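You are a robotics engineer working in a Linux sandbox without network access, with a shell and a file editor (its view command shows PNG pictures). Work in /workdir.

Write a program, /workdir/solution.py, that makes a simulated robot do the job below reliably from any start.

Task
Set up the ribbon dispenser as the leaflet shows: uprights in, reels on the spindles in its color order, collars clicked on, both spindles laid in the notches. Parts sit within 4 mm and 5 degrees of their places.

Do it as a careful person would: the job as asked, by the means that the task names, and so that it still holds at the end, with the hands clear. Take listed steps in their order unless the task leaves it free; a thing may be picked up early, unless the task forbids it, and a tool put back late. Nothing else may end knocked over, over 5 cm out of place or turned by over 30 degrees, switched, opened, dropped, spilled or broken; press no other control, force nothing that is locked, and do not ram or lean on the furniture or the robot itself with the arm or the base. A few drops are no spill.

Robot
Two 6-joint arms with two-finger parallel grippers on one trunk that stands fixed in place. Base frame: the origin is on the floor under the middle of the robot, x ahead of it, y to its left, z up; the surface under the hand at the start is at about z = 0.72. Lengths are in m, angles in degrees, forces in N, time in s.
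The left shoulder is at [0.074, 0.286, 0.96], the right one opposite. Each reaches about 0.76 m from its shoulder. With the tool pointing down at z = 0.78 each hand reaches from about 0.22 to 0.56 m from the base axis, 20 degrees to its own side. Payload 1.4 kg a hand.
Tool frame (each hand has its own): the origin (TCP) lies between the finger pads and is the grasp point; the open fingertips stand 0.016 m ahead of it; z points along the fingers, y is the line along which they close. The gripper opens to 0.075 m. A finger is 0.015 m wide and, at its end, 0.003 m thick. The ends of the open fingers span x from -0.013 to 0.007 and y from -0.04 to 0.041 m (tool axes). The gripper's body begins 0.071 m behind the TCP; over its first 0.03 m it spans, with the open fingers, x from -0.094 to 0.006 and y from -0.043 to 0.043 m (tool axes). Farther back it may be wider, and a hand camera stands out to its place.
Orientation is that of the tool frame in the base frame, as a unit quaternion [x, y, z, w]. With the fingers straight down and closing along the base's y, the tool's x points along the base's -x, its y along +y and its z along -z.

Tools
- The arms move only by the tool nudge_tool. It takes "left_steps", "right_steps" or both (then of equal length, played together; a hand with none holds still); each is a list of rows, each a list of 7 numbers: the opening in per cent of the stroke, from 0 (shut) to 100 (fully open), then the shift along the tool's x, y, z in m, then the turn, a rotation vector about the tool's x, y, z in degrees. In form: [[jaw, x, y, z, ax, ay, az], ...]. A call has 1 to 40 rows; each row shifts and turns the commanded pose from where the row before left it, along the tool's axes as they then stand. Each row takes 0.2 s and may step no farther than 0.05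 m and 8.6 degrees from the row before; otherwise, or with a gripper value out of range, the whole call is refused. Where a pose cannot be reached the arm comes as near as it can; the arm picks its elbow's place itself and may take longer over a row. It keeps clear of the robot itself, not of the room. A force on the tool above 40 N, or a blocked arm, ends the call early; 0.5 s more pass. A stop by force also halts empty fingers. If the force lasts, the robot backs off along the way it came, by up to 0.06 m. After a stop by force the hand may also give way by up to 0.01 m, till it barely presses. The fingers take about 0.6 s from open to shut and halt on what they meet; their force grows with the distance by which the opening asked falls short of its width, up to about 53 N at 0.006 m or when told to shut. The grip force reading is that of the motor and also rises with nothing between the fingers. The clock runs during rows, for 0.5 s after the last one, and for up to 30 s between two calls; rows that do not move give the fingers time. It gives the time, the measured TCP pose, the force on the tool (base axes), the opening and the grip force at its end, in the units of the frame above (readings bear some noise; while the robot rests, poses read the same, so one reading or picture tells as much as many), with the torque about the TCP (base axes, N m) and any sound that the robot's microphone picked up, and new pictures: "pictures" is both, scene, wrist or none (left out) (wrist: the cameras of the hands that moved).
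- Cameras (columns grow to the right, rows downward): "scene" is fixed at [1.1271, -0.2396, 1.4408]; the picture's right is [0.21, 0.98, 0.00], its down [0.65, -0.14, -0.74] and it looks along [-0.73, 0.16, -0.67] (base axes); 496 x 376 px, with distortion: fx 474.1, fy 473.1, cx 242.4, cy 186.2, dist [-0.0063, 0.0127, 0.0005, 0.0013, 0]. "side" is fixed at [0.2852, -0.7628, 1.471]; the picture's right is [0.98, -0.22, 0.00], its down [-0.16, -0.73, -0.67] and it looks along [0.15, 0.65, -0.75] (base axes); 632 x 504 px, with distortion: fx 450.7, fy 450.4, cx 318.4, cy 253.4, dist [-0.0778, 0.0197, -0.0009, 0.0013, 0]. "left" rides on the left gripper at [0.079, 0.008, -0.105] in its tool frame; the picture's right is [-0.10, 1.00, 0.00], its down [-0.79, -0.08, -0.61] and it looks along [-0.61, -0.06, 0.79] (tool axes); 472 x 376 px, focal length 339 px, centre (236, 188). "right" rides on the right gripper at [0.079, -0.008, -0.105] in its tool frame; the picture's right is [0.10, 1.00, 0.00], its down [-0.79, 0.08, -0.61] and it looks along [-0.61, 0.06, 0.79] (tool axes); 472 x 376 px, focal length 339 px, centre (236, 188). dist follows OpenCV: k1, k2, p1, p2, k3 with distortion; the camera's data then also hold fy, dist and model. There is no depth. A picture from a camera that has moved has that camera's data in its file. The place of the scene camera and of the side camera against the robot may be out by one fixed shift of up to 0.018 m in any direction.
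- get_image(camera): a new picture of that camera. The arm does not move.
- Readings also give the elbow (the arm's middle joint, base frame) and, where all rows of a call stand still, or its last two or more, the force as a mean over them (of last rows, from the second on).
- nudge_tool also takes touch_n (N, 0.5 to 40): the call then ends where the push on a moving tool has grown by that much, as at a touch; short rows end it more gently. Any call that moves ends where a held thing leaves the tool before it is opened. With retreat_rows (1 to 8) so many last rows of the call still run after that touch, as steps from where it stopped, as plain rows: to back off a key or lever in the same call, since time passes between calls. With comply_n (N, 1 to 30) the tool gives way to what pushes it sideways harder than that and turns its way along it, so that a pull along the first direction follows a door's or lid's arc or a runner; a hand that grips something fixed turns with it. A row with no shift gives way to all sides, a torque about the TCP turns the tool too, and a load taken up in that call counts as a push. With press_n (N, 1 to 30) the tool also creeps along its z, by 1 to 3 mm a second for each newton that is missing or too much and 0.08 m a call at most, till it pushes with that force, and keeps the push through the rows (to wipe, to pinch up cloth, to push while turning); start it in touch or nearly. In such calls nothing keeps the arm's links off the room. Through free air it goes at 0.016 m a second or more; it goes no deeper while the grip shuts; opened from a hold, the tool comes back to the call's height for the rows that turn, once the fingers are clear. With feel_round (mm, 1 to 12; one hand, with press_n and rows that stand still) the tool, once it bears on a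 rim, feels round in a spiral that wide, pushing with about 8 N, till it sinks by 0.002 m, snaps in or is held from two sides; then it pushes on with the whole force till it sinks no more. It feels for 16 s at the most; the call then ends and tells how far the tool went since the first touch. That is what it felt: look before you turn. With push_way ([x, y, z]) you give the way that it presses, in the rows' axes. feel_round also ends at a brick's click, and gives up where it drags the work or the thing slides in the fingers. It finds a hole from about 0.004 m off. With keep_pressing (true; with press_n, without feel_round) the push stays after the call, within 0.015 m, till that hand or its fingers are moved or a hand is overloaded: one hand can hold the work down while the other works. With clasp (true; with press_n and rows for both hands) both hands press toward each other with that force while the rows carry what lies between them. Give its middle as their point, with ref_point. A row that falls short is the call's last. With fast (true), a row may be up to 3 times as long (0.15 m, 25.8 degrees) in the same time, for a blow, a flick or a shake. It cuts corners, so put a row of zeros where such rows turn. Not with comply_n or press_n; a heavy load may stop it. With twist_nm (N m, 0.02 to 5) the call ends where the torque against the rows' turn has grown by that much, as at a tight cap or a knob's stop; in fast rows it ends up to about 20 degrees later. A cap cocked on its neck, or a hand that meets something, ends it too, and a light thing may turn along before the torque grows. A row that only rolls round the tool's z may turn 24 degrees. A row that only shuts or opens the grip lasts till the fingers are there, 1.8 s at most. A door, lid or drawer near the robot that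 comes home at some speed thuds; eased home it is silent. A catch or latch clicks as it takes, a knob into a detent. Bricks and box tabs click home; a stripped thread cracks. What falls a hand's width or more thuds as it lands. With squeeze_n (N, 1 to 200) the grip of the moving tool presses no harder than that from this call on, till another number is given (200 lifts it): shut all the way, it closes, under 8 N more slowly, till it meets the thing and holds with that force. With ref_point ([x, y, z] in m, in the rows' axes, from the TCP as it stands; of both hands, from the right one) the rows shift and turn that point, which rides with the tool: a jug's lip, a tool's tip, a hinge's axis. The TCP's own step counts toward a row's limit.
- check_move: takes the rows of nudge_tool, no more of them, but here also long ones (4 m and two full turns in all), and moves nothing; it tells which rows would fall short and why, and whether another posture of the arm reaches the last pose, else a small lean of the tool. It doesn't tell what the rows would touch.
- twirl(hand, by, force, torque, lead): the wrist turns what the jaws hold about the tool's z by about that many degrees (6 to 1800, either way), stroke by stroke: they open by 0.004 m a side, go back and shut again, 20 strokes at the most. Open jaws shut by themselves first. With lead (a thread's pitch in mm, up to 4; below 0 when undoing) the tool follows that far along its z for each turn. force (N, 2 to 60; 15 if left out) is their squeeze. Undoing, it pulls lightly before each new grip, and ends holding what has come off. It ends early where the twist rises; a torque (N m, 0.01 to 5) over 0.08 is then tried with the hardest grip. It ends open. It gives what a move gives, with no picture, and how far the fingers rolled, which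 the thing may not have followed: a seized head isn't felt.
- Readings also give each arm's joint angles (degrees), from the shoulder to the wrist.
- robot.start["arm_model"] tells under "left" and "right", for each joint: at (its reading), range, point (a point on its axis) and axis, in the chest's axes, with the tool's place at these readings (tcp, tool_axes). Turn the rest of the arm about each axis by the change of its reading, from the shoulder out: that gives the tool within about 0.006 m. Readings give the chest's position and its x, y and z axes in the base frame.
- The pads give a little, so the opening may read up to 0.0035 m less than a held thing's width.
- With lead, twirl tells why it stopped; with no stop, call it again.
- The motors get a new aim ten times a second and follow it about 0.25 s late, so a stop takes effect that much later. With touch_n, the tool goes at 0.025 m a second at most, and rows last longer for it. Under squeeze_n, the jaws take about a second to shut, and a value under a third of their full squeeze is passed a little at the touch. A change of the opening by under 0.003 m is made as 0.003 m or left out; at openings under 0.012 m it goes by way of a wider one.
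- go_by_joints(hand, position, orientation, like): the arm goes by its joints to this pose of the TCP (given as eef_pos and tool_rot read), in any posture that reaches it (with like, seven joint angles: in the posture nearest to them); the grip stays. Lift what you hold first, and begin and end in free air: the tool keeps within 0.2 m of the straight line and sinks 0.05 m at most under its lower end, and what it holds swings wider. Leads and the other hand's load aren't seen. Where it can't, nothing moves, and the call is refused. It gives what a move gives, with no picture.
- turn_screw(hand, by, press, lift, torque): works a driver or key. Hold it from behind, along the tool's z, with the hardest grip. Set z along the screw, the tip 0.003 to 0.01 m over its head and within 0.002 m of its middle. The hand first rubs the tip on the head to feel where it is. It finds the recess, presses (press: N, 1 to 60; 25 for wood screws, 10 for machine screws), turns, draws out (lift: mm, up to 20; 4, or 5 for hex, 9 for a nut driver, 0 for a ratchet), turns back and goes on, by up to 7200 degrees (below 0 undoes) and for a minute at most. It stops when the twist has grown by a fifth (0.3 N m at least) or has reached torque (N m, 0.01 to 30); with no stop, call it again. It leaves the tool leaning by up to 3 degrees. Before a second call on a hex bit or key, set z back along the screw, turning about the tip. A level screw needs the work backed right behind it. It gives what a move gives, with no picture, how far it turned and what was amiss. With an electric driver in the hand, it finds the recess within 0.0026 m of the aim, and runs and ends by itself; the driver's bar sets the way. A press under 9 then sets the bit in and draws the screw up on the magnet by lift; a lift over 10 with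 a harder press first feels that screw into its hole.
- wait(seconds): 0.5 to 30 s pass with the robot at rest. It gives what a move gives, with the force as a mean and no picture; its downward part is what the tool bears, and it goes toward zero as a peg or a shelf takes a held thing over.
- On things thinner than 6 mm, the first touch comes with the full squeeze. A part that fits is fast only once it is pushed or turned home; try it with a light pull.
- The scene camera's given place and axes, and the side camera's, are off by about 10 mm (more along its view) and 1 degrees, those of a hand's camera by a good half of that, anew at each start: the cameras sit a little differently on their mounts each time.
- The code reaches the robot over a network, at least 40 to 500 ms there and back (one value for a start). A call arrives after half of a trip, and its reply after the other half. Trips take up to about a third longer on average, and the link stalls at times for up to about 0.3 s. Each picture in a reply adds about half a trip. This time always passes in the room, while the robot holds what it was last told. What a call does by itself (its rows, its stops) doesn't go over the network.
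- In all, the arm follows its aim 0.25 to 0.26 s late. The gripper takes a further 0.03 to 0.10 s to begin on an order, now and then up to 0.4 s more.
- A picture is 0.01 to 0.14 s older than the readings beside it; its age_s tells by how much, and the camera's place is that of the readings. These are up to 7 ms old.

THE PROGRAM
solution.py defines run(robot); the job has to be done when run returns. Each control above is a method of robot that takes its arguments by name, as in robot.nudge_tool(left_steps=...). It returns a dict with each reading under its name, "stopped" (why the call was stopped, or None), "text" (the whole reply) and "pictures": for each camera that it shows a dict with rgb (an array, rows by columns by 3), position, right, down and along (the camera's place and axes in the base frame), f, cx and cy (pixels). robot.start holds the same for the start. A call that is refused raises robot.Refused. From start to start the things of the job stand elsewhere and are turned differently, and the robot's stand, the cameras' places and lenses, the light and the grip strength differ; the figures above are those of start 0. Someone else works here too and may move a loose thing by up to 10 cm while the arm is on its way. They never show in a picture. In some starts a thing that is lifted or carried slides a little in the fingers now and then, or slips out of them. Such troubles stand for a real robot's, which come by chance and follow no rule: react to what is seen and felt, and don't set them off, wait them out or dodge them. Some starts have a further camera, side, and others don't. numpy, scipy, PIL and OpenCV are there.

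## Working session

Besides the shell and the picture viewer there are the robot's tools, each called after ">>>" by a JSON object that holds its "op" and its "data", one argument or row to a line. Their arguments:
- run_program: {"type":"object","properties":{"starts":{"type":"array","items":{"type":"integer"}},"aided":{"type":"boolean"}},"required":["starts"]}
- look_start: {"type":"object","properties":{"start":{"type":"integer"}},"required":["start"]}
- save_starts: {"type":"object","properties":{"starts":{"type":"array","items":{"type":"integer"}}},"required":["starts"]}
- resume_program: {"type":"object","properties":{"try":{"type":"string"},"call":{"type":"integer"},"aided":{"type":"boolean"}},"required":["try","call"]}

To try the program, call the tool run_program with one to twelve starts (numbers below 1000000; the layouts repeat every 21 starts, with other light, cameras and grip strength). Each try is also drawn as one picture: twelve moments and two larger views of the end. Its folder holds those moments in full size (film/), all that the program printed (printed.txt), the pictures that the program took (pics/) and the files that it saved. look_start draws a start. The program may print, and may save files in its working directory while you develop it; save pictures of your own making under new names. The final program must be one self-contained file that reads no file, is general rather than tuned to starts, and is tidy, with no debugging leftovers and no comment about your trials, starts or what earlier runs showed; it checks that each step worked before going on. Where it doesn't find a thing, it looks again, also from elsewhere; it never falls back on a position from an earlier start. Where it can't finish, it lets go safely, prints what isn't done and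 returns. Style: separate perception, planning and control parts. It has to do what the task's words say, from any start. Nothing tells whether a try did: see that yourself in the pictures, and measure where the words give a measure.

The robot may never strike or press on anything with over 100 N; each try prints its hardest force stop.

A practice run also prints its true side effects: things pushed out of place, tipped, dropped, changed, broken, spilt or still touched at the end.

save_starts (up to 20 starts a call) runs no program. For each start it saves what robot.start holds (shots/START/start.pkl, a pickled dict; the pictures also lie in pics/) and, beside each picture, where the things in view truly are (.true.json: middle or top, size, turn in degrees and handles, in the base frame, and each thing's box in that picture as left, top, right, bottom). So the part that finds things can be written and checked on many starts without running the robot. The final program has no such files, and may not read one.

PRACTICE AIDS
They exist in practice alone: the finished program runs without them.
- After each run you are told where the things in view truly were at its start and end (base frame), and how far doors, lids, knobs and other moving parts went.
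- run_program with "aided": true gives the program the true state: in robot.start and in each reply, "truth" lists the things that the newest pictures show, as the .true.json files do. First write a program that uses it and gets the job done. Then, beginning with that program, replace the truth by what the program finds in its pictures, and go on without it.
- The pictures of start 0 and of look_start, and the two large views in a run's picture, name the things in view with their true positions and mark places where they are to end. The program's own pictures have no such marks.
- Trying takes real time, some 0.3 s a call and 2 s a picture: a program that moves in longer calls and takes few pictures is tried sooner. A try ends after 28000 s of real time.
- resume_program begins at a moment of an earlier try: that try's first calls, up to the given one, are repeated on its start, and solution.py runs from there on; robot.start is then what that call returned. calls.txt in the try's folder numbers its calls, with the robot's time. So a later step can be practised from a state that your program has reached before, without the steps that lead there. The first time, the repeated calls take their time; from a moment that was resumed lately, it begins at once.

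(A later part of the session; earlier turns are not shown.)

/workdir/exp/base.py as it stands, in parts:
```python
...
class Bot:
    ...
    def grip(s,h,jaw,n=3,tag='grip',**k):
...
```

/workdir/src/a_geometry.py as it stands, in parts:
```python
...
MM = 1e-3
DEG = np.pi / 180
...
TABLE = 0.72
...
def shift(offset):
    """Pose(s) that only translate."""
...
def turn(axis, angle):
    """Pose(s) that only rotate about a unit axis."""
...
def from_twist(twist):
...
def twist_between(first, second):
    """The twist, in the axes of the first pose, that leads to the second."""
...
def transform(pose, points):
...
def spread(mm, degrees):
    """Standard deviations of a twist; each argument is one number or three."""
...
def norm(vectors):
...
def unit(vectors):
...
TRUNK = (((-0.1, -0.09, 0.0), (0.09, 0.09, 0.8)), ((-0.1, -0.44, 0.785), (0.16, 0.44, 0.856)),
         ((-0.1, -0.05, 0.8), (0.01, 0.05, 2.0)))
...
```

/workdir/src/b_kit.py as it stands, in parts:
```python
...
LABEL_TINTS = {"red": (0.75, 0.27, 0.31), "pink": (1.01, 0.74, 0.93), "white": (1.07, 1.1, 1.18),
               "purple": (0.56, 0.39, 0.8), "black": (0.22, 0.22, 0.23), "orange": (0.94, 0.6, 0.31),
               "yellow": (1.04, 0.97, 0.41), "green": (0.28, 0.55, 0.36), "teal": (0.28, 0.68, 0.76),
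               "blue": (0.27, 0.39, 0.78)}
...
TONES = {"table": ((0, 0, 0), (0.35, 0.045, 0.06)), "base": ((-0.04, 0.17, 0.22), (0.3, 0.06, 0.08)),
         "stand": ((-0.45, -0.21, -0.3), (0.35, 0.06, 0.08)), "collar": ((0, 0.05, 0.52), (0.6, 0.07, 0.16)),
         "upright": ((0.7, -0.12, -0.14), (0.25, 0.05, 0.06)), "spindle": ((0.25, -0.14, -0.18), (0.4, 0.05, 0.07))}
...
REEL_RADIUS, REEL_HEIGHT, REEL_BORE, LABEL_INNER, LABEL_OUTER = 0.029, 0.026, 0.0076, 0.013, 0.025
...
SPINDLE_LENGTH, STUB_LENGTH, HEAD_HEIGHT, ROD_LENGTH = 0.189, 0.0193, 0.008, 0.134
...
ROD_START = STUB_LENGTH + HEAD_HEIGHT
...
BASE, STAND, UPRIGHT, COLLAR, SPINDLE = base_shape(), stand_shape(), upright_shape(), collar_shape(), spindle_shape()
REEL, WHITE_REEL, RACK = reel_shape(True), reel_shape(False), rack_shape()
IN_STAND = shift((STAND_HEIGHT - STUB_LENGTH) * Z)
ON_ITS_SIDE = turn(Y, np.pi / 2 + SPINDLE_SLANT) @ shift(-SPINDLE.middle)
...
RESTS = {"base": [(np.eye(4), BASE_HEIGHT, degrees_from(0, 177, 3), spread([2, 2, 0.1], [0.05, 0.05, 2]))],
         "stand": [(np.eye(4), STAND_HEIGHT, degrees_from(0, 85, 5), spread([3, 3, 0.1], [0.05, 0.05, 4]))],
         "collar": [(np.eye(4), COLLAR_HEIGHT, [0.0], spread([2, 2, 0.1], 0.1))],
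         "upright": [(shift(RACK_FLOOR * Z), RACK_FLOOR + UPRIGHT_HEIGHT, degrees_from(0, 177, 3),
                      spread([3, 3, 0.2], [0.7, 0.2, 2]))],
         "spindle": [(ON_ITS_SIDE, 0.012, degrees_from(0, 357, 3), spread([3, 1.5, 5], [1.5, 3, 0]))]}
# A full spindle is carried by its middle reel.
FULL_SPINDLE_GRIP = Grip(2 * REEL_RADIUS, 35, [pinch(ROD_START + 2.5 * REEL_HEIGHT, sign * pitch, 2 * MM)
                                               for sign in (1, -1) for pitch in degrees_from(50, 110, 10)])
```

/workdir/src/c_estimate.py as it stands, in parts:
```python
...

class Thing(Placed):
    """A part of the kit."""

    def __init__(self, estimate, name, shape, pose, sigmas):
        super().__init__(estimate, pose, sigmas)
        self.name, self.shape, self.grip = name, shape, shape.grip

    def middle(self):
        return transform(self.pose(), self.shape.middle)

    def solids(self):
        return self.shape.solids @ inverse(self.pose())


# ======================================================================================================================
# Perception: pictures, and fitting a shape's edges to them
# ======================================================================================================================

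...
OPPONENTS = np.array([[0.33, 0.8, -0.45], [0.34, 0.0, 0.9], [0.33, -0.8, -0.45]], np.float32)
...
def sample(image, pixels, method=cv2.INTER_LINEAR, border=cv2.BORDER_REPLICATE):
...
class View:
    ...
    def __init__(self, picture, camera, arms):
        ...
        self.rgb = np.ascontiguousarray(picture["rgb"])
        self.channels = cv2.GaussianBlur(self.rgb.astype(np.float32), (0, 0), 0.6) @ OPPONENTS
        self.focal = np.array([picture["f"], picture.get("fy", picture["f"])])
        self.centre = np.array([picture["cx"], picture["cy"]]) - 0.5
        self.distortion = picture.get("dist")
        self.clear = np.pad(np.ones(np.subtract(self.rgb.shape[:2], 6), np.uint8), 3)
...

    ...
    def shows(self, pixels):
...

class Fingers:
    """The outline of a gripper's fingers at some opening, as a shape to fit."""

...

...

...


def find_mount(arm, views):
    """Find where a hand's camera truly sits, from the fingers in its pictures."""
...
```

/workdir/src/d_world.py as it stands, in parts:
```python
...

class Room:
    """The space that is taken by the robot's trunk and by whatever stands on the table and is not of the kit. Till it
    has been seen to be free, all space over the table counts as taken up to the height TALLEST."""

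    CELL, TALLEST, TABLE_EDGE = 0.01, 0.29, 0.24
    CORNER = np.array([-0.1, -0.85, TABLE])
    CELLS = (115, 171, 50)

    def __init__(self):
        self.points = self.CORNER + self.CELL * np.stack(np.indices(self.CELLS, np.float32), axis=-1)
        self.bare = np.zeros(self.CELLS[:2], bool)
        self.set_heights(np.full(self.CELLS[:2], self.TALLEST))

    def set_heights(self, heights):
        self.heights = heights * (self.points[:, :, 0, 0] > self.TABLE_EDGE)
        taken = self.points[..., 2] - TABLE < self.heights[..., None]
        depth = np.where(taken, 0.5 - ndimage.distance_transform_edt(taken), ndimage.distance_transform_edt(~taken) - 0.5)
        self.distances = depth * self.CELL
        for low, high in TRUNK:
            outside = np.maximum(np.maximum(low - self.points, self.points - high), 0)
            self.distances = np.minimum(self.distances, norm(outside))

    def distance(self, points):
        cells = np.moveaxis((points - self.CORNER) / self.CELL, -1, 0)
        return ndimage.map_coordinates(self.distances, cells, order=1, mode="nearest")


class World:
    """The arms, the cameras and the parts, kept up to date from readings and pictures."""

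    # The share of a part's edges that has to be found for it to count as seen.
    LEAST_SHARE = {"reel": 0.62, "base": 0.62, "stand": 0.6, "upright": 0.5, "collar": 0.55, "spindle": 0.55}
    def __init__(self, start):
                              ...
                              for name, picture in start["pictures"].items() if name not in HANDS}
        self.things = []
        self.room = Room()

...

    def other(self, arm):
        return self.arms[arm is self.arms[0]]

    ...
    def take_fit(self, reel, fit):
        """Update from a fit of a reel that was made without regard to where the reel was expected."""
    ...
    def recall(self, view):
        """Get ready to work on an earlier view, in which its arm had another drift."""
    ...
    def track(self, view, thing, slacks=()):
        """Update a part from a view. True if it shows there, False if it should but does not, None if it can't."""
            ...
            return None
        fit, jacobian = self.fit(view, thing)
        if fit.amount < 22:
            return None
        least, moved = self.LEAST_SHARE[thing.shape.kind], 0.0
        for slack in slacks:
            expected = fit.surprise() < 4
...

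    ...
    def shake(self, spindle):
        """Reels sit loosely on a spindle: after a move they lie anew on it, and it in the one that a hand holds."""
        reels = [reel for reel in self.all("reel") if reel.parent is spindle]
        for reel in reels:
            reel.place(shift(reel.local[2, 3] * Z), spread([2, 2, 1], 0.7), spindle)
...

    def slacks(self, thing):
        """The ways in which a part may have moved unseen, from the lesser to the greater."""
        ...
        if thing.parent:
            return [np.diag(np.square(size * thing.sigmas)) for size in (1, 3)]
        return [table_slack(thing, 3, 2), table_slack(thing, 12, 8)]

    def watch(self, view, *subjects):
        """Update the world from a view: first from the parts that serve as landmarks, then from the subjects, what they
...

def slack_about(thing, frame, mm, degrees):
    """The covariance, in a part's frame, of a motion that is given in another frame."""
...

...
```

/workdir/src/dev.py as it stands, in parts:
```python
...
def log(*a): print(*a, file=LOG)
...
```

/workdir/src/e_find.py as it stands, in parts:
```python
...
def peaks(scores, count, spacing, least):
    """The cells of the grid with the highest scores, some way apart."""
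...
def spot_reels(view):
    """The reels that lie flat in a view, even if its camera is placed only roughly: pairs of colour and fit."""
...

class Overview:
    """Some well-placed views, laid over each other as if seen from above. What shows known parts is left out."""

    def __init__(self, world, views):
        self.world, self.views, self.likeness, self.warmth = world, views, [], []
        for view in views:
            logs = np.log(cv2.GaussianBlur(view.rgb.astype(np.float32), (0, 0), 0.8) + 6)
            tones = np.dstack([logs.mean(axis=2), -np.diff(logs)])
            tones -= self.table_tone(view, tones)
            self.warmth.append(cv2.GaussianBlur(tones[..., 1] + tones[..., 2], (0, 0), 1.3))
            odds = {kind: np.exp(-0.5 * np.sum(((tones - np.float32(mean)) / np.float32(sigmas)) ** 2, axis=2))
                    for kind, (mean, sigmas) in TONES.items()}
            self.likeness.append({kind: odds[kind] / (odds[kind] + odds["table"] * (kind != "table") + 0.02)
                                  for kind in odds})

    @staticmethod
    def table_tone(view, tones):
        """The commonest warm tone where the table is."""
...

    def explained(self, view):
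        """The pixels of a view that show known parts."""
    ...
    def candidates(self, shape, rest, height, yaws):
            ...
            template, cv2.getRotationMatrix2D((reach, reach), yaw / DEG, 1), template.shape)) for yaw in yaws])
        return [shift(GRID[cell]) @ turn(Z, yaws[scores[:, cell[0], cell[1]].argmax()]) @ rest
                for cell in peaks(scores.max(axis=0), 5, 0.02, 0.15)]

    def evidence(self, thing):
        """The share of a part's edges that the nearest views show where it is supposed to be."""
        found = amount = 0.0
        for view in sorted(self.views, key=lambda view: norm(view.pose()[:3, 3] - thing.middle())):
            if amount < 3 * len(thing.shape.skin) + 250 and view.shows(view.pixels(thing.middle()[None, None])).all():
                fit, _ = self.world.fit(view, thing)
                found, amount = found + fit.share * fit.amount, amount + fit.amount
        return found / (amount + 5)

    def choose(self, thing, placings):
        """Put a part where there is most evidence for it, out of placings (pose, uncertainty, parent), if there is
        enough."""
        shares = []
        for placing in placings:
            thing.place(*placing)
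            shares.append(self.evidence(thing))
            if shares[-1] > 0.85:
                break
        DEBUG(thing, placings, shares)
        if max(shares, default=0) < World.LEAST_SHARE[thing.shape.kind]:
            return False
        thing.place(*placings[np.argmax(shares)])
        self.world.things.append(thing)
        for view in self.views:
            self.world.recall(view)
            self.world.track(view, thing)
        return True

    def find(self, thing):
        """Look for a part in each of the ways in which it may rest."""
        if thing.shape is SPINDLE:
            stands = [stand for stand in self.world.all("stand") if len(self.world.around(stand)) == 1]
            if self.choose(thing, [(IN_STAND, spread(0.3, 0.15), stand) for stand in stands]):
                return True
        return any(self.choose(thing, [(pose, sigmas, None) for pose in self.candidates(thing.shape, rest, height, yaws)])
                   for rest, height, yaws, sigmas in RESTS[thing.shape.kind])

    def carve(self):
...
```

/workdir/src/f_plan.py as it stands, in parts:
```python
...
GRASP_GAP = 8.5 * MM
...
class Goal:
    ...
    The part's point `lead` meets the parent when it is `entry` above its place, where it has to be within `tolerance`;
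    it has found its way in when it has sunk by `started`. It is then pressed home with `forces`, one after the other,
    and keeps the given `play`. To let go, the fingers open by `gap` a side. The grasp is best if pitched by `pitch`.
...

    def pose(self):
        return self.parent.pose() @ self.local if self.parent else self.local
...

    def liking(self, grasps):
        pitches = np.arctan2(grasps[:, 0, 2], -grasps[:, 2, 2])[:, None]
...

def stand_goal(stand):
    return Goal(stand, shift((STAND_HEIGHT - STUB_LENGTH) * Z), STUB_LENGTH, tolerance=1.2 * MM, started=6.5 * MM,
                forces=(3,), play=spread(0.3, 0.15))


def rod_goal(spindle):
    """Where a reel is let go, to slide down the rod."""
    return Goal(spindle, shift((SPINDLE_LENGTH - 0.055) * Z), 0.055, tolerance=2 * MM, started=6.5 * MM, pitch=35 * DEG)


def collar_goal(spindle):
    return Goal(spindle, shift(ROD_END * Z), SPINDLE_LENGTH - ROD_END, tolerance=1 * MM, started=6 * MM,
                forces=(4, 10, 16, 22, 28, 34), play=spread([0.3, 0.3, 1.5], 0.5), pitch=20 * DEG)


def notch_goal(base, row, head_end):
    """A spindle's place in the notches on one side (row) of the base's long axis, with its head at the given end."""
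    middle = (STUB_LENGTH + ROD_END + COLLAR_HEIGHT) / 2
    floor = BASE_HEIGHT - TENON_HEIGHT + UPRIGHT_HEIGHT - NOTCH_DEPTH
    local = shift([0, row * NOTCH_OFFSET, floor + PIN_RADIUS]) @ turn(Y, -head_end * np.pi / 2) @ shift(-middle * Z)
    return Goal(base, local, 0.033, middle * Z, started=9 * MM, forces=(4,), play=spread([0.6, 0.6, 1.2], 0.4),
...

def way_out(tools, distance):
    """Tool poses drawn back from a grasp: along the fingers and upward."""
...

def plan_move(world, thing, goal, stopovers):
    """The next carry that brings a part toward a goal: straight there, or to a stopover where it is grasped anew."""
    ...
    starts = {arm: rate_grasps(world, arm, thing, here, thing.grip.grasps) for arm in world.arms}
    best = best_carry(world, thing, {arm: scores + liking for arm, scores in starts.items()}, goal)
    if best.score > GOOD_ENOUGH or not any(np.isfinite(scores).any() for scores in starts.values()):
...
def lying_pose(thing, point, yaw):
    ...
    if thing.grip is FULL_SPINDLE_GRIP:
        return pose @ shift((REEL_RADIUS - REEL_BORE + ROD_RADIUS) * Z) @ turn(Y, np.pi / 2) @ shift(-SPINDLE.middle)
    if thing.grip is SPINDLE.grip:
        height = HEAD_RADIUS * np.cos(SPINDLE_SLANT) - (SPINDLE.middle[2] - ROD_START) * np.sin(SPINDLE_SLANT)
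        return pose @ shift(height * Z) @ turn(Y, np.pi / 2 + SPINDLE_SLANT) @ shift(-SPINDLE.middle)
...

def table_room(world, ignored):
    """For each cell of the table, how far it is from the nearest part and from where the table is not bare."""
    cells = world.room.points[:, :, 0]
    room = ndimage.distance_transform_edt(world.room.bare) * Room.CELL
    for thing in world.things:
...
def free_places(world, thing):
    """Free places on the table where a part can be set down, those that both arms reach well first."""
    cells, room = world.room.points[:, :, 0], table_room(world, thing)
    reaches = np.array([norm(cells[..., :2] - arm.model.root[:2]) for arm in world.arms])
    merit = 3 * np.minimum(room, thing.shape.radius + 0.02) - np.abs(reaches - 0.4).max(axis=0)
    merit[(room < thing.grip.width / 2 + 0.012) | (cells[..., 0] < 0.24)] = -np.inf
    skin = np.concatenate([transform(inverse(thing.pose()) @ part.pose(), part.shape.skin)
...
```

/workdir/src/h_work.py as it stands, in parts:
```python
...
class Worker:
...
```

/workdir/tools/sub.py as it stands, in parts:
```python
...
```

View /workdir/v/a.jpg

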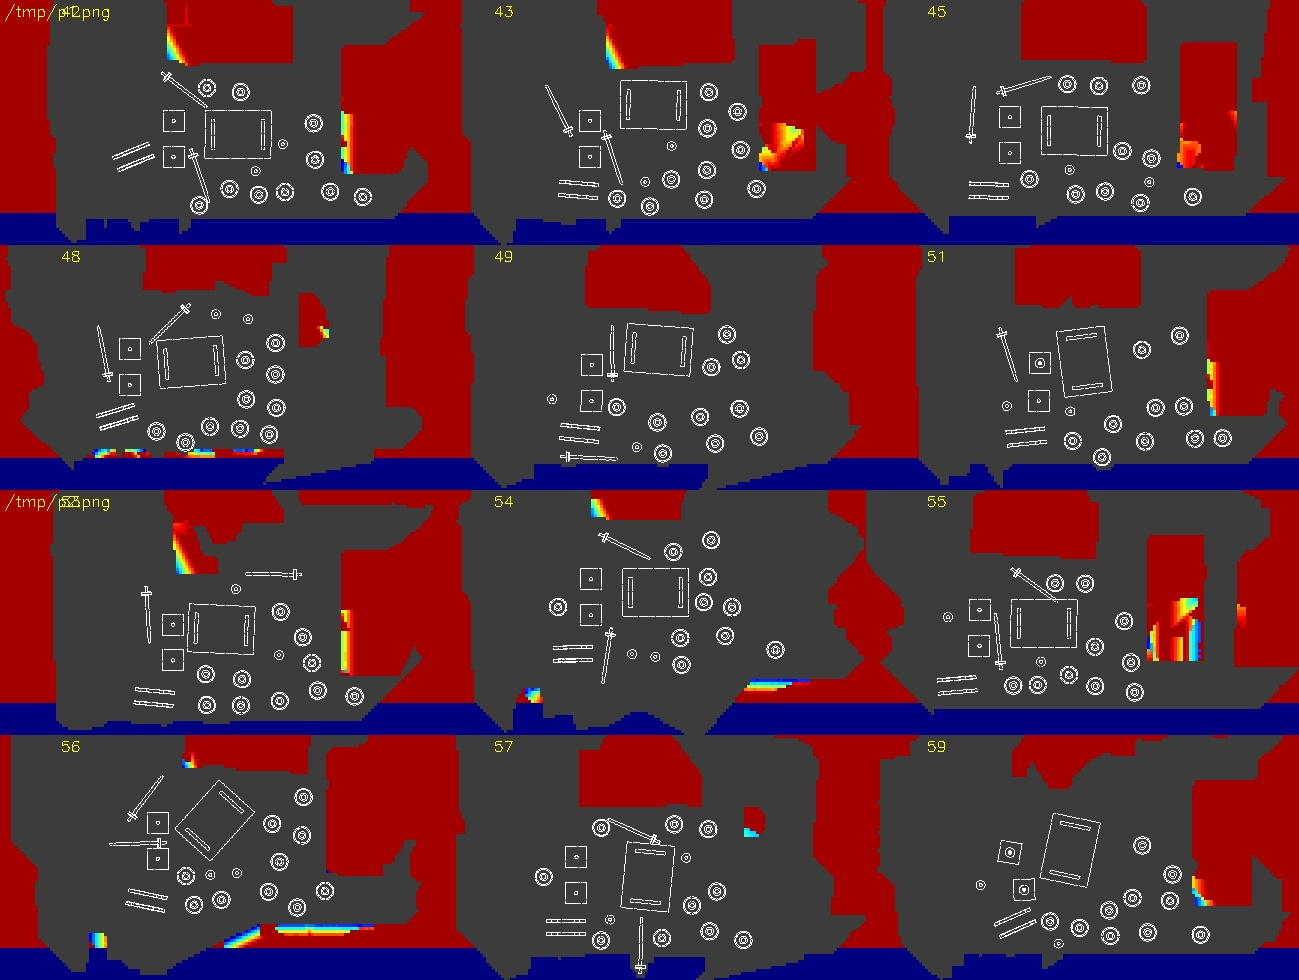

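```bash
cd /workdir && grep -n -B1 "see spindle" runs/010_start3/dev.txt | grep -v '^--' | cut -c1-150 | head -24; grep -n -B1 "see spindle" runs/011_start3/dev.txt | grep -v '^--' | cut -c1-150 | head -20
```

```text
293-    see stand1 True 0.94(4.2) 0.94(1.5) n142 moved [ 4.1  0.6 -0. ] 0.0d 
294:    see spindle0 True 0.93(0.7) n127 moved [-0. -0. -0.] 0.1d err[-0.3 -0.  -0. ] tilt94/94
295-#143 t363 l nu 6 [540.3 369.  773. ] F [-11.3  -1.2   0.8] w27.4 g0 PIC
296:    see spindle0 True 0.84(1.6) 0.85(0.6) 0.85(0.3) n148 moved [ 0.3 -0.   0. ] 0.0d err[-0. -0.  0.] tilt94/94
314-#154 t386 l nu 8 [312.5 122.3 790.4] F [-0.9 -0.2 -1.2] w26.9 g0 PIC
315:    see spindle0 False 0.43(1.5) 0.46(1.1) 0.46(0.4) n150 moved [0. 0. 0.] 0.0d err[ 4.   7.  -0.1] tilt94/94
318-#156 t396 r nu 23 [336.9  72.3 802. ] F [3.5 1.7 0. ] w27.1 g0 PIC
319:    see spindle0 False 0.54(2.7) 0.53(1.7) 0.52(0.7) n106 moved [0. 0. 0.] 0.0d err[ 4.   7.  -0.1] tilt94/94
320-#157 t398 r nu 6 [334.9  78.  774.7] F [-0.1  0.6  1.8] w27.1 g0 PIC
321:    see spindle0 False 0.50(2.6) 0.49(1.6) 0.51(0.8) n107 moved [0. 0. 0.] 0.0d err[ 4.   7.  -0.1] tilt94/94
337-    see stand0 True 0.96(4.0) n188 moved [0.2 0.  0. ] 0.0d 
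338:    see spindle0 True 0.73(0.8) 0.71(0.6) 0.71(0.3) n159 moved [-0.  -0.8  0.9] 0.4d err[ 1.3 -1.6 -1.6] tilt1/1
341-    see stand0 True 0.93(1.5) n175 moved [ 0. -0.  0.] 0.0d 
342:    see spindle0 True 0.78(1.0) 0.78(0.5) 0.78(0.3) n166 moved [-0.3 -0.1 -0.1] 0.2d err[ 1.2 -1.6 -2.1] tilt2/2
355-    see stand0 True 0.95(2.0) n184 moved [-0. -0.  0.] 0.0d 
356:    see spindle0 True 0.78(1.0) 0.68(0.3) 0.69(0.2) n169 moved [-0.1  0.1  0.2] 0.1d err[ 1.  -1.6 -1.9] tilt0/0
373-    see stand0 True 0.96(6.3) 0.95(1.0) n178 moved [-0.8 -1.2  0. ] 0.0d 
374:    see spindle0 True 0.73(0.5) 0.77(0.6) 0.70(0.1) n169 moved [0.1 0.  0. ] 0.1d err[ 0.6 -1.2 -1.5] tilt1/0
397-    see stand0 True 0.97(0.7) n174 moved [ 0. -0.  0.] 0.0d 
398:    see spindle0 True 0.71(1.1) 0.72(0.6) 0.73(0.5) n172 moved [ 0.1 -0.2  0. ] 0.0d err[ 0.3 -0.2 -0.9] tilt1/1
421-    see stand0 True 0.07(0.2) 0.95(2.2) n173 moved [-3.4 -4.9  0. ] 0.0d 
422:    see spindle0 True 0.64(1.2) 0.65(0.5) 0.65(0.3) n168 moved [ 0.1 -0.1  0.2] 0.1d err[ 0.8 -0.1 -2. ] tilt0/0
441-    see stand0 True 0.98(1.0) n163 moved [-0.1 -0.   0. ] 0.0d 
442:    see spindle0 True 0.71(1.0) 0.70(0.4) 0.70(0.2) n166 moved [-0.2 -0.1 -0.2] 0.0d err[ 0.9 -0.7 -2.2] tilt1/1
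100-#56 t140 l nu 13 [538.  364.4 797.5] F [-11.1  -1.9  -0.3] w27.4 g0 PIC
101:    see spindle0 True 0.86(1.2) n145 moved [-0.1 -0.4 -0. ] 0.2d err[-0.4 -0.4 -0. ] tilt94/94
102-#57 t143 l nu 6 [541.8 366.9 770.3] F [ 3.6  0.3 -0.4] w27.4 g0 PIC
103:    see spindle0 True 0.88(1.1) n154 moved [ 0.1 -0.1  0. ] 0.1d err[-0.3 -0.4  0. ] tilt94/94
124-#68 t165 l nu 9 [313.1 123.2 790.9] F [-1.  -1.  -1.7] w26.6 g0 PIC
125:    see spindle0 False 0.42(1.5) 0.42(0.8) 0.40(0.3) n147 moved [0. 0. 0.] 0.0d err[ 4.   5.  -0.1] tilt94/94
128-#70 t175 r nu 23 [335.9  70.9 802.8] F [-8.3 -6.   0.4] w27.1 g0 PIC
129:    see spindle0 True 0.58(1.9) 0.54(1.3) 0.56(0.7) n109 moved [-3.2 -1.8  0. ] 0.1d err[ 0.8  3.2 -0.1] tilt94/94
131-    see teal True 0.89(5.0) 0.89(1.2) n52 moved [-1.5  1.4 -0. ] 0.0d err[-1.5  1.8  0.3] tilt0/0
132:    see spindle0 False 0.45(0.5) 0.45(0.2) 0.47(0.4) n115 moved [0. 0. 0.] 0.0d err[ 0.7  3.2 -0.1] tilt94/94
145-    see stand0 True 0.96(0.9) n188 moved [ 0. -0.  0.] 0.0d 
146:    see spindle0 True 0.69(0.6) 0.68(0.5) 0.67(0.4) n162 moved [-0.5 -0.2 -0.6] 0.5d err[ 0.7 -1.1 -1.2] tilt1/1
159-#87 t213 r nu 8 [399.7 200.9 877. ] F [ 1.1  1.8 -2. ] w26.9 g0 PIC
160:    see spindle0 True 0.84(2.4) 0.84(2.4) 0.84(2.2) n98 moved [ 0.1 -0.2  0.1] 0.1d err[ 0.5 -1.4 -0.6] tilt0/0
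162-    see stand0 True 0.97(1.0) n175 moved [-0. -0.  0.] 0.0d 
163:    see spindle0 True 0.76(1.1) 0.74(1.2) 0.74(0.9) n187 moved [ 0.   0.1 -0.1] 0.0d err[ 0.5 -1.3 -0.7] tilt0/0
210-    see white True 0.85(1.9) 0.85(0.9) n96 moved [-1.7 -1.2  0. ] 0.0d err[0.5 0.4 0.3] tilt0/0
211:    see spindle0 True 0.72(1.5) 0.72(1.4) 0.71(0.9) n44 moved [ 0.3 -0.2  0.1] 0.1d err[ 0.8 -0.7 -0.6] tilt0/0
215-    see stand0 True 0.97(1.2) n57 moved [ 0.3  0.  -0. ] 0.0d 
216:    see spindle0 True 0.62(0.5) 0.61(0.5) 0.59(0.5) n170 moved [ 0. -0.  0.] 0.0d err[ 1.1 -0.7 -0.6] tilt0/0
```

```bash
cd /workdir && cat > tools/t21.py <<'E'
from dv import *
from fake import calls
out=[]
for i,(n,k,r) in enumerate(calls('runs/011_start3',False)):
    if i in (57,68,71):
        p=list(r['pictures'].values())[0];rgb=cv2.imdecode(p['rgb'],1)
        logs=np.log(cv2.GaussianBlur(rgb.astype(np.float32),(0,0),.8)+6);w=logs[...,0]-logs[...,2]
        out+=[rgb[:270,:,::-1],cv2.applyColorMap(np.uint8(np.clip(w/.6*255,0,255)),cv2.COLORMAP_JET)[:270]]
cv2.imwrite('v/a.jpg',mont(out[::2]+out[1::2],3))
E
python3 tools/t21.py
```

```text
(no output)
```

View /workdir/v/a.jpg

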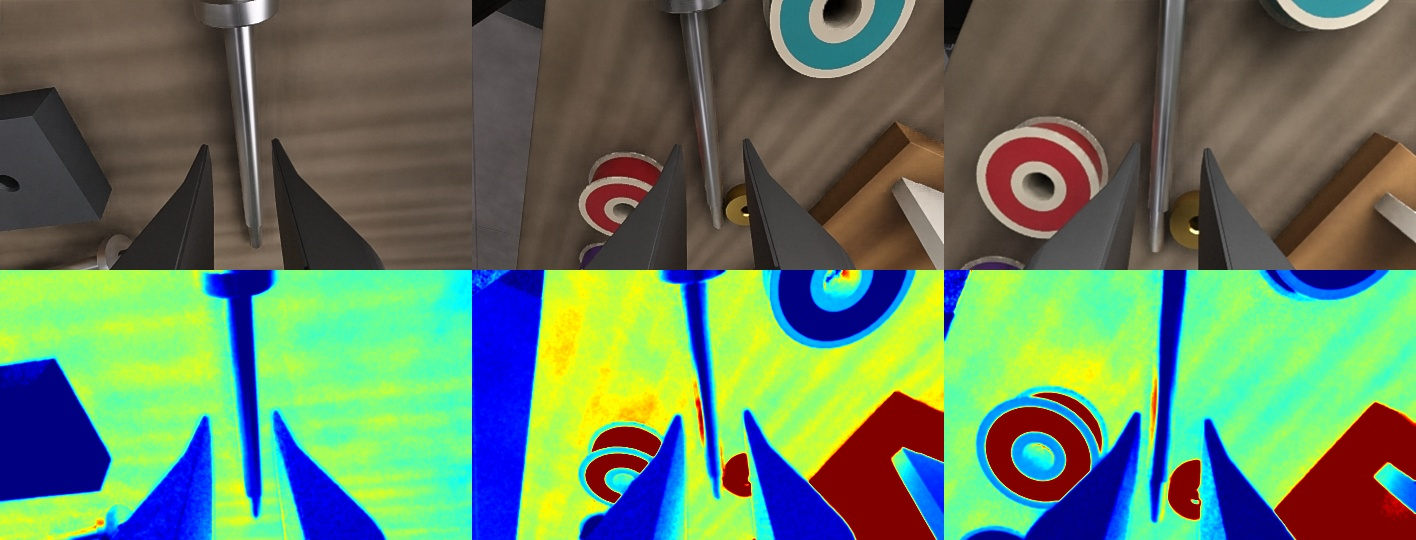

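```bash
cd /workdir && cp -r src /tmp/src_bak1 && cat > /tmp/ed.py <<'E'
import sys;sys.path.insert(0,'tools')
from sub import *
c,d,e,f,g,h=['src/'+n+'.py' for n in 'c_estimate d_world e_find f_plan g_control h_work'.split()]
# ---------- estimate
between(c,'class Thing(Placed):','    def middle(self):','''class Thing(Placed):
    """A part of the kit. It is lost while its place is not known; misses counts the views in a row that should have
    shown it and did not; it is confirmed once a view has shown it where it was last put."""

    def __init__(self, estimate, name, shape):
        super().__init__(estimate, np.eye(4), spread(1, 1))
        self.name, self.shape, self.grip = name, shape, shape.grip
        self.lost, self.misses, self.confirmed = True, 0, False

    def place(self, local, sigmas, parent=None):
        super().place(local, sigmas, parent)
        self.lost, self.misses, self.confirmed = False, 0, False

    def known(self):
        return not self.lost and (not isinstance(self.parent, Thing) or self.parent.known())

''')
sub(c,'''        self.channels = cv2.GaussianBlur(self.rgb.astype(np.float32), (0, 0), 0.6) @ OPPONENTS
''','''        self.channels = cv2.GaussianBlur(self.rgb.astype(np.float32), (0, 0), 0.6) @ OPPONENTS
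        logs = np.log(cv2.GaussianBlur(self.rgb.astype(np.float32), (0, 0), 0.8) + 6)
        self.tones, self.warmth = np.dstack([logs.mean(axis=2), -np.diff(logs)]), logs[..., 0] - logs[..., 2]
''')
sub(c,'class Fingers:','''def trace_spindle(views, pose, cov):
    """A lying spindle mirrors the table at its sides, and shows only as a cool stripe. Returns the pose, near a given
    one, that best matches such a stripe, and which share of it does; the share is None if too little is in view."""
    head, tip = STUB_LENGTH + HEAD_HEIGHT / 2, SPINDLE_LENGTH
    # Pairs of points, on the stripe and beside it, each as a distance across the spindle and one along it.
    pairs = [[[0, z], [side * 0.009, z]] for z in np.linspace(ROD_START + 0.012, tip - 0.006, 20) for side in (-1, 1)]
    pairs += 3 * [[[side * 0.009, head], [side * 0.022, head]] for side in (-1, 1)]
    pairs += [[[0, end - way * gap], [0, end + way * gap]] for end, way in ((0, -1), (tip, 1)) for gap in (0.003, 0.005, 0.008)]
    across, along = np.reshape(pairs, (-1, 2)).T[..., None]
    mean, scatter, stiffness, dice = np.zeros(6), cov, np.linalg.pinv(cov, 1e-9), np.random.default_rng(0)
    for _ in range(7):
        steps = dice.multivariate_normal(mean, scatter, 600, check_valid="ignore")
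        axes = unit((Z + np.cross(steps[:, 3:], Z)) @ pose[:3, :3].T)[:, None]
        line, found, amount = transform(pose, steps[:, :3])[:, None] + axes * along, 0.0, 0.0
        for view in views:
            pixels = view.pixels(line + across * unit(np.cross(axes, line - view.pose()[:3, 3])))
            warmth, shown = sample(view.warmth, pixels), view.shows(pixels)
            shown = shown[:, ::2] & shown[:, 1::2]
            found = found + np.sum(np.clip((warmth[:, 1::2] - warmth[:, ::2] - 0.03) / 0.15, 0, 1) * shown, axis=1)
            amount = amount + shown.sum(axis=1)
        shares = found / (amount + 5)
        best = np.argsort(0.004 * np.sum(steps @ stiffness * steps, axis=1) - shares)[:40]
        mean, scatter = steps[best].mean(axis=0), 1.2 * np.cov(steps[best].T) + 0.05 * scatter
    return pose @ from_twist(mean), shares[best].mean() if amount[best].mean() > 20 else None


class Fingers:''')
# ---------- world
between(d,'class Room:','    def distance(self','''class Room:
    """The space that is taken by the robot's trunk and by whatever stands on the table and is not of the kit. Where the
    table has not been seen to be bare, the space over it counts as taken up to the height TALLEST. The work area is
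    that in which the kit was laid out."""

    CELL, TALLEST, NEAREST_EDGE, FARTHEST_EDGE = 0.01, 0.29, 0.24, 0.35
    CORNER = np.array([-0.1, -0.85, TABLE])
    CELLS = (115, 171, 50)

    def __init__(self):
        self.points = self.CORNER + self.CELL * np.stack(np.indices(self.CELLS, np.float32), axis=-1)
        self.floor = self.points[:, :, 0]
        self.work_area = np.zeros(self.CELLS[:2], np.uint8)
        self.set_bare(np.zeros(self.CELLS[:2], bool))

    def set_bare(self, bare):
        ahead = self.floor[..., 0]
        edge = np.where(bare, ahead, np.inf).min(axis=0)
        covered = ~bare & (ahead > np.where(edge < self.FARTHEST_EDGE, edge, 0).clip(min=self.NEAREST_EDGE))
        taken = covered[..., None] & (self.points[..., 2] < TABLE + self.TALLEST)
        depth = np.where(taken, 0.5 - ndimage.distance_transform_edt(taken), ndimage.distance_transform_edt(~taken) - 0.5)
        self.bare, self.distances = bare, depth * self.CELL
        for low, high in TRUNK:
            outside = np.maximum(np.maximum(low - self.points, self.points - high), 0)
            self.distances = np.minimum(self.distances, norm(outside))

    def set_work_area(self, points):
        cells = np.rint((points - self.CORNER)[:, 1::-1] / self.CELL).astype(np.int32)
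        cv2.fillConvexPoly(self.work_area, cv2.convexHull(cells), 1)

''')
between(d,'        self.things = []\n','    def other(self','''        self.room, self.table_tones = Room(), {}
        shapes = (BASE, STAND, STAND, UPRIGHT, UPRIGHT, COLLAR, COLLAR, SPINDLE, SPINDLE)
        self.reels = {colour: Thing(self.estimate, colour + " reel", WHITE_REEL if colour == "white" else REEL)
                      for colour in LABEL_TINTS}
        self.kit = list(self.reels.values()) + [Thing(self.estimate, shape.kind, shape) for shape in shapes]
        self.rack = Thing(self.estimate, "rack", RACK)

    @property
    def things(self):
        """All whose places are known."""
        return [thing for thing in self.kit + [self.rack] if thing.known()]

    def all(self, kind):
        return [thing for thing in self.kit if thing.shape.kind == kind]

    def lost(self):
        return [thing for thing in self.kit if thing.lost]

    def on(self, parent):
        return [thing for thing in self.kit if thing.parent is parent and not thing.lost]

''')
sub(d,'''        fit, jacobian = self.fit(view, thing)
        if fit.amount < 22:
            return None
        least, moved = self.LEAST_SHARE[thing.shape.kind], 0.0
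''','''        seen = (self.track_stripe if lies_bare(thing) else self.track_edges)(view, thing, slacks)
        if seen is not None:
            thing.misses, thing.confirmed = 0 if seen else thing.misses + 1, thing.confirmed or seen
        return seen

    def track_stripe(self, view, spindle, slacks):
        pose, share = trace_spindle([view], spindle.pose(), slacks[-1]) if slacks and view.stance else (None, None)
        if share is None:
            return None
        if share >= self.LEAST_SHARE["spindle"]:
            spindle.place(pose, spindle.sigmas)
        return bool(share >= self.LEAST_SHARE["spindle"])

    def track_edges(self, view, thing, slacks):
        fit, jacobian = self.fit(view, thing)
        if fit.amount < 22:
            return None
        least, moved = self.LEAST_SHARE[thing.shape.kind], 0.0
''')
sub(d,'''        reels = [reel for reel in self.all("reel") if reel.parent is spindle]
''','''        reels = [reel for reel in self.on(spindle) if reel.shape.kind == "reel"]
''')
sub(d,'''            return [np.diag(np.square(size * thing.sigmas)) for size in (1, 3)]
''','''            sigmas = [thing.sigmas, 3 * thing.sigmas] + [thing.sigmas + spread(3, 2)] * (not thing.confirmed)
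            return [np.diag(np.square(sigma)) for sigma in sigmas]
''')
sub(d,'def slack_about(','''def lies_bare(thing):
    return thing.grip is SPINDLE.grip and thing.parent is None


def slack_about(''')
# ---------- find
between(e,'    def __init__(self, world, views):','    def explained(','''    def __init__(self, world, views):
        self.world, self.views, self.likeness = world, views, []
        for view in views:
            if view.camera not in world.table_tones:
                tones = [table_tone(other) for other in views if other.camera is view.camera]
                world.table_tones[view.camera] = np.median(tones, axis=0).astype(np.float32)
            tones = view.tones - world.table_tones[view.camera]
            odds = {kind: np.exp(-0.5 * np.sum(((tones - np.float32(mean)) / np.float32(sigmas)) ** 2, axis=2))
                    for kind, (mean, sigmas) in TONES.items()}
            self.likeness.append({kind: odds[kind] / (odds[kind] + odds["table"] * (kind != "table") + 0.02)
                                  for kind in odds})

''')
sub(e,'class Overview:','''def table_tone(view):
    """The commonest warm tone where the table is."""
    pixels = view.pixels(GRID[50:-50:4, ::4])
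    seen = sample(view.tones, pixels)[view.shows(pixels) & (np.abs(sample(view.warmth, pixels) - 0.37) < 0.25)]
    seen = np.r_[seen, [[4.6, 0.15, 0.2]]]
    tone = np.median(seen, axis=0)
    for _ in range(3):
        distances = norm((seen - tone) / TONES["table"][1])
        tone = np.median(seen[distances <= np.median(distances)], axis=0)
    return tone


class Overview:''')
between(e,'        return [shift(GRID[cell]) @ turn(Z, yaws',None,'''        return [shift(GRID[cell]) @ turn(Z, yaws[scores[:, cell[0], cell[1]].argmax()]) @ rest
                for cell in peaks(scores.max(axis=0) * self.open_table(), 5, 0.02, 0.15)]

    def open_table(self):
        room = self.world.room
        return room.distance(GRID) > 0.012 if room.bare.any() else True

    def evidence(self, thing):
        """The share of a part's outline that the nearest views show where it is supposed to be."""
        views = sorted(self.views, key=lambda view: norm(view.pose()[:3, 3] - thing.middle()))
        views = [view for view in views if view.shows(view.pixels(thing.middle()[None, None])).all()]
        if lies_bare(thing):
            cov = slack_about(thing, thing.pose() @ shift(SPINDLE.middle), thing.sigmas[:3] / MM, thing.sigmas[3:] / DEG)
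            views = [view for view in views if view.stance][:4]
            thing.local, share = trace_spindle(views, thing.pose(), cov) if views else (thing.local, None)
            return share or 0.0
        found = amount = 0.0
        for view in views:
            if amount < 3 * len(thing.shape.skin) + 250:
                fit, _ = self.world.fit(view, thing)
                found, amount = found + fit.share * fit.amount, amount + fit.amount
        return found / (amount + 5)

    def choose(self, thing, placings):
        """Put a part where there is most evidence for it, out of placings (pose, uncertainty, parent), if there is
        enough."""
        before, best, most = (thing.local, thing.sigmas, thing.parent), None, World.LEAST_SHARE[thing.shape.kind]
        for placing in placings:
            thing.place(*placing)
            share = self.evidence(thing)
            if share > most:
                best, most = (thing.local, thing.sigmas, thing.parent), share
            if most > 0.85:
                break
        thing.place(*(best or before))
        thing.lost = best is None
        for view in self.views if best else ():
            self.world.recall(view)
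            self.world.track(view, thing)
        thing.misses = 0
        return not thing.lost

    def find(self, thing, seats):
        """Look for a part: first in the given seats (pose, uncertainty, parent), then wherever it may lie."""
        if self.choose(thing, seats):
            return True
        if thing.shape.kind == "reel":
            fits = [fit for view in self.views for colour, fit in spot_reels(view) if self.world.reels[colour] is thing]
            return self.choose(thing, [(fit.view.pose() @ fit.pose, spread(4, 3), None) for fit in fits])
        return any(self.choose(thing, [(pose, sigmas, None) for pose in self.candidates(thing.shape, rest, height, yaws)])
                   for rest, height, yaws, sigmas in RESTS[thing.shape.kind])

    def bare_table(self):
        """The cells of the table on which the hands' cameras saw nothing large but parts of the kit."""
        free = blocked = 0
        for view in self.views:
            if view.stance:
                warmth = cv2.GaussianBlur(view.warmth, (0, 0), 1.3) - self.world.table_tones[view.camera][1:].sum()
                table = (warmth > -0.11) | cv2.dilate(self.explained(view), np.ones((9, 9)))
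                patches, _ = ndimage.label(ndimage.binary_opening(table & view.open, np.ones((5, 5))))
                large = np.bincount(patches.ravel()) > 0.05 * patches.size
                table = cv2.morphologyEx(np.uint8(large[patches] & (patches > 0)), cv2.MORPH_CLOSE, np.ones((7, 7)))
                pixels = view.pixels(self.world.room.floor)
                shown, passed = view.shows(pixels), sample(table, pixels, cv2.INTER_NEAREST) > 0
                free, blocked = free + (shown & passed), blocked + (shown & ~passed)
        return ~ndimage.binary_opening(3 * free <= blocked, np.ones((5, 5)))


def calibrate(world, views):
    """From the first views of the table, find the reels, and by them the errors of the arms and the cameras."""
    for arm in world.arms:
        find_mount(arm, [view for view in views if view.camera is arm])
    sightings, accepted = [sighting for view in views for sighting in spot_reels(view)], []
    for colour, reel in world.reels.items():
        fits = [fit for name, fit in sightings if name == colour]
        if fits:
            places = np.array([(fit.view.pose() @ fit.prior)[:3, 3] for fit in fits])
            agree = cdist(places, places) < 0.06
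            group = agree[(agree @ [fit.share ** 4 * fit.amount for fit in fits]).argmax()]
            reel.place(shift(places[group].mean(axis=0)), spread([25, 25, 0.1], 0.1))
            accepted += [(reel, fit) for fit, agrees in zip(fits, group) if agrees]
    for view in views:
        world.recall(view)
        for reel, fit in accepted:
            if fit.view is view:
                world.take_fit(reel, fit)
    # The views are used once more, now that the cameras are placed well enough for finer fits.
    world.estimate.cov *= 6
    for view in views:
        world.recall(view)
        world.watch(view)
''')
sub('src/b_kit.py','spread([3, 1.5, 5], [1.5, 3, 0]))]}','spread([4, 2, 5], [2, 3, 0]))]}')
# ---------- plan
between(f,'    it has found its way in when','    def pose(self):','''    it has found its way in when it has sunk by `started`. It is then pressed home with `forces`, one after the other.
    To let go, the fingers open by `gap` a side; the part then slides down by `slide` to its seat, where it keeps the
    given `play`. The grasp is best if pitched by `pitch`.
    """

    def __init__(self, parent, local, entry=0.01, lead=0 * Z, tolerance=0.8 * MM, started=4.5 * MM, forces=(0,),
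                 gap=GRASP_GAP, slide=0.0, play=spread(0.2, 0.2), pitch=None):
        self.parent, self.local, self.entry, self.lead, self.tolerance = parent, local, entry, lead, tolerance
        self.started, self.forces, self.gap, self.play, self.pitch = started, forces, gap, play, pitch
        self.seat = local @ shift(-slide * Z)

''')
sub(f,'    def liking(self, grasps):','''    def holds(self, thing):
        """Whether a part has been seen to sit in this goal."""
        middle = shift(thing.shape.middle)
        offset = twist_between(self.seat @ middle, thing.local @ middle)
        return (thing.known() and thing.confirmed and thing.parent is self.parent
                and np.all(np.abs(offset[:5]) < (spread(2, 2.5) + 1.5 * self.play)[:5]))

    def liking(self, grasps):''')
between(f,'def stand_goal(stand):','def collar_goal','''def stand_goal(stand):
    return Goal(stand, IN_STAND, STUB_LENGTH, tolerance=1.2 * MM, started=6.5 * MM, forces=(3,), play=spread(0.3, 0.15))


def rod_goal(spindle, level):
    """A reel's place on a standing spindle, over so many others. The hand takes it as far down as the rod allows."""
    seat = ROD_START + level * REEL_HEIGHT
    lowest = max(SPINDLE_LENGTH - 0.075, seat + 3 * MM)
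    return Goal(spindle, shift(lowest * Z), SPINDLE_LENGTH - lowest, tolerance=2 * MM, started=6.5 * MM,
                slide=lowest - seat, play=spread([1.7, 1.7, 0.7], 0.3), pitch=35 * DEG)


''')
between(f,'    if thing.grip is SPINDLE.grip:\n        height','def table_room','''    return pose @ ON_ITS_SIDE if thing.shape is SPINDLE else pose


''')
sub(f,'''    cells = world.room.points[:, :, 0]
''','''    cells = world.room.floor
''')
sub(f,'cells, room = world.room.points[:, :, 0], table_room','cells, room = world.room.floor, table_room')
sub(f,'| (cells[..., 0] < 0.24)]','| (world.room.work_area == 0)]')
between(f,'def plan_move(','    best = best_carry','''def plan_move(world, thing, goal, stopovers, failures):
    """The next carry that brings a part toward a goal: straight there, or to a stopover where it is grasped anew.
    After failures, the choice is varied."""
    here, liking = Goal(None, thing.pose(), entry=0.02), goal.liking(thing.grip.grasps)
    whim = np.random.default_rng(failures).random((2, len(thing.grip.grasps), 1)) * 0.3 * max(failures - 1, 0)
    starts = {arm: rate_grasps(world, arm, thing, here, thing.grip.grasps) - bias for arm, bias in zip(world.arms, whim)}
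''')
sub(f,'def way_out(','''def free_seats(world, thing):
    """The goals that a part of this kind could sit in, and that no other part has taken."""
    base, kind = world.all("base")[0], thing.shape.kind
    standing = [spindle for spindle in world.all("spindle") if spindle.parent in world.all("stand")]
    if thing.grip is FULL_SPINDLE_GRIP:
        goals = [notch_goal(base, row) for row in (1, -1)] + [stand_goal(stand) for stand in world.all("stand")]
    else:
        goals = {"upright": [slot_goal(base, end) for end in (1, -1)],
                 "spindle": [stand_goal(stand) for stand in world.all("stand")],
                 "reel": [rod_goal(spindle, len(world.on(spindle))) for spindle in standing],
                 "collar": [collar_goal(spindle) for spindle in standing]}.get(kind, [])
    return [goal for goal in goals if goal.parent.known()
            and all(norm(other.local[:3, 3] - goal.seat[:3, 3]) > 0.015 for other in world.on(goal.parent))]


def way_out(''')
between(f,'def notch_goal(','    middle = (STUB','''def notch_goal(base, row):
    """A spindle's place in the notches on one side (row) of the base's long axis, with its head toward the base's -x."""
''')
sub(f,'turn(Y, -head_end * np.pi / 2)','turn(Y, np.pi / 2)')
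E
python3 /tmp/ed.py; grep -c "see.*False" runs/011_start3/dev.txt; grep "see.*False" runs/011_start3/dev.txt | cut -c1-90 | head -20; grep -h -i "stop" runs/011_start3/dev.txt | cut -c1-400 | head
```

```text
8
    see orange False 0.62(1.2) 0.66(1.1) n29 moved [0. 0. 0.] 0.0d err[0.2 0.1 0. ] tilt0/
    see red False 0.57(1.3) 0.65(0.7) n34 moved [0. 0. 0.] 0.0d err[ 0.2 -0.1  0. ] tilt0/
    see purple False 0.58(0.9) 0.60(0.7) n26 moved [0. 0. 0.] 0.0d err[0.5 0.1 0. ] tilt0/
    see spindle0 False 0.42(1.5) 0.42(0.8) 0.40(0.3) n147 moved [0. 0. 0.] 0.0d err[ 4.   
    see spindle0 False 0.45(0.5) 0.45(0.2) 0.47(0.4) n115 moved [0. 0. 0.] 0.0d err[ 0.7  
    see white False 0.08(1.2) 0.08(0.7) n39 moved [0. 0. 0.] 0.0d err[ 0.5 -0.5  0.3] tilt
    see white False 0.52(0.4) 0.39(1.8) n35 moved [0. 0. 0.] 0.0d err[ 0.5 -0.5  0.3] tilt
    see green False 0.59(1.3) 0.68(1.0) n40 moved [0. 0. 0.] 0.0d err[0.4 0.1 0. ] tilt0/0
#121 t304 r nu 25 [ 361.4 -415.1  880.8] F [-0.5  0.7 -1. ] w74.9 g0 PIC stops so far: 1, the hardest at 40 N stopped in row 25 (right hand): the force on the tool passed its limit at 40 N (the readings are from after the stop); the commanded pose is now the measured one
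    raise Stopped(reply["stopped"] or "a pose was out of reach")
<run_path>.Stopped: stopped in row 25 (right hand): the force on the tool passed its limit at 40 N (the readings are from after the stop); the commanded pose is now the measured one
PRINT CRASH <run_path>.Stopped: stopped in row 25 (right hand): the force on the tool passed its limit at 40 N (the readings are from after the stop); the commanded pose is now the measured one
```

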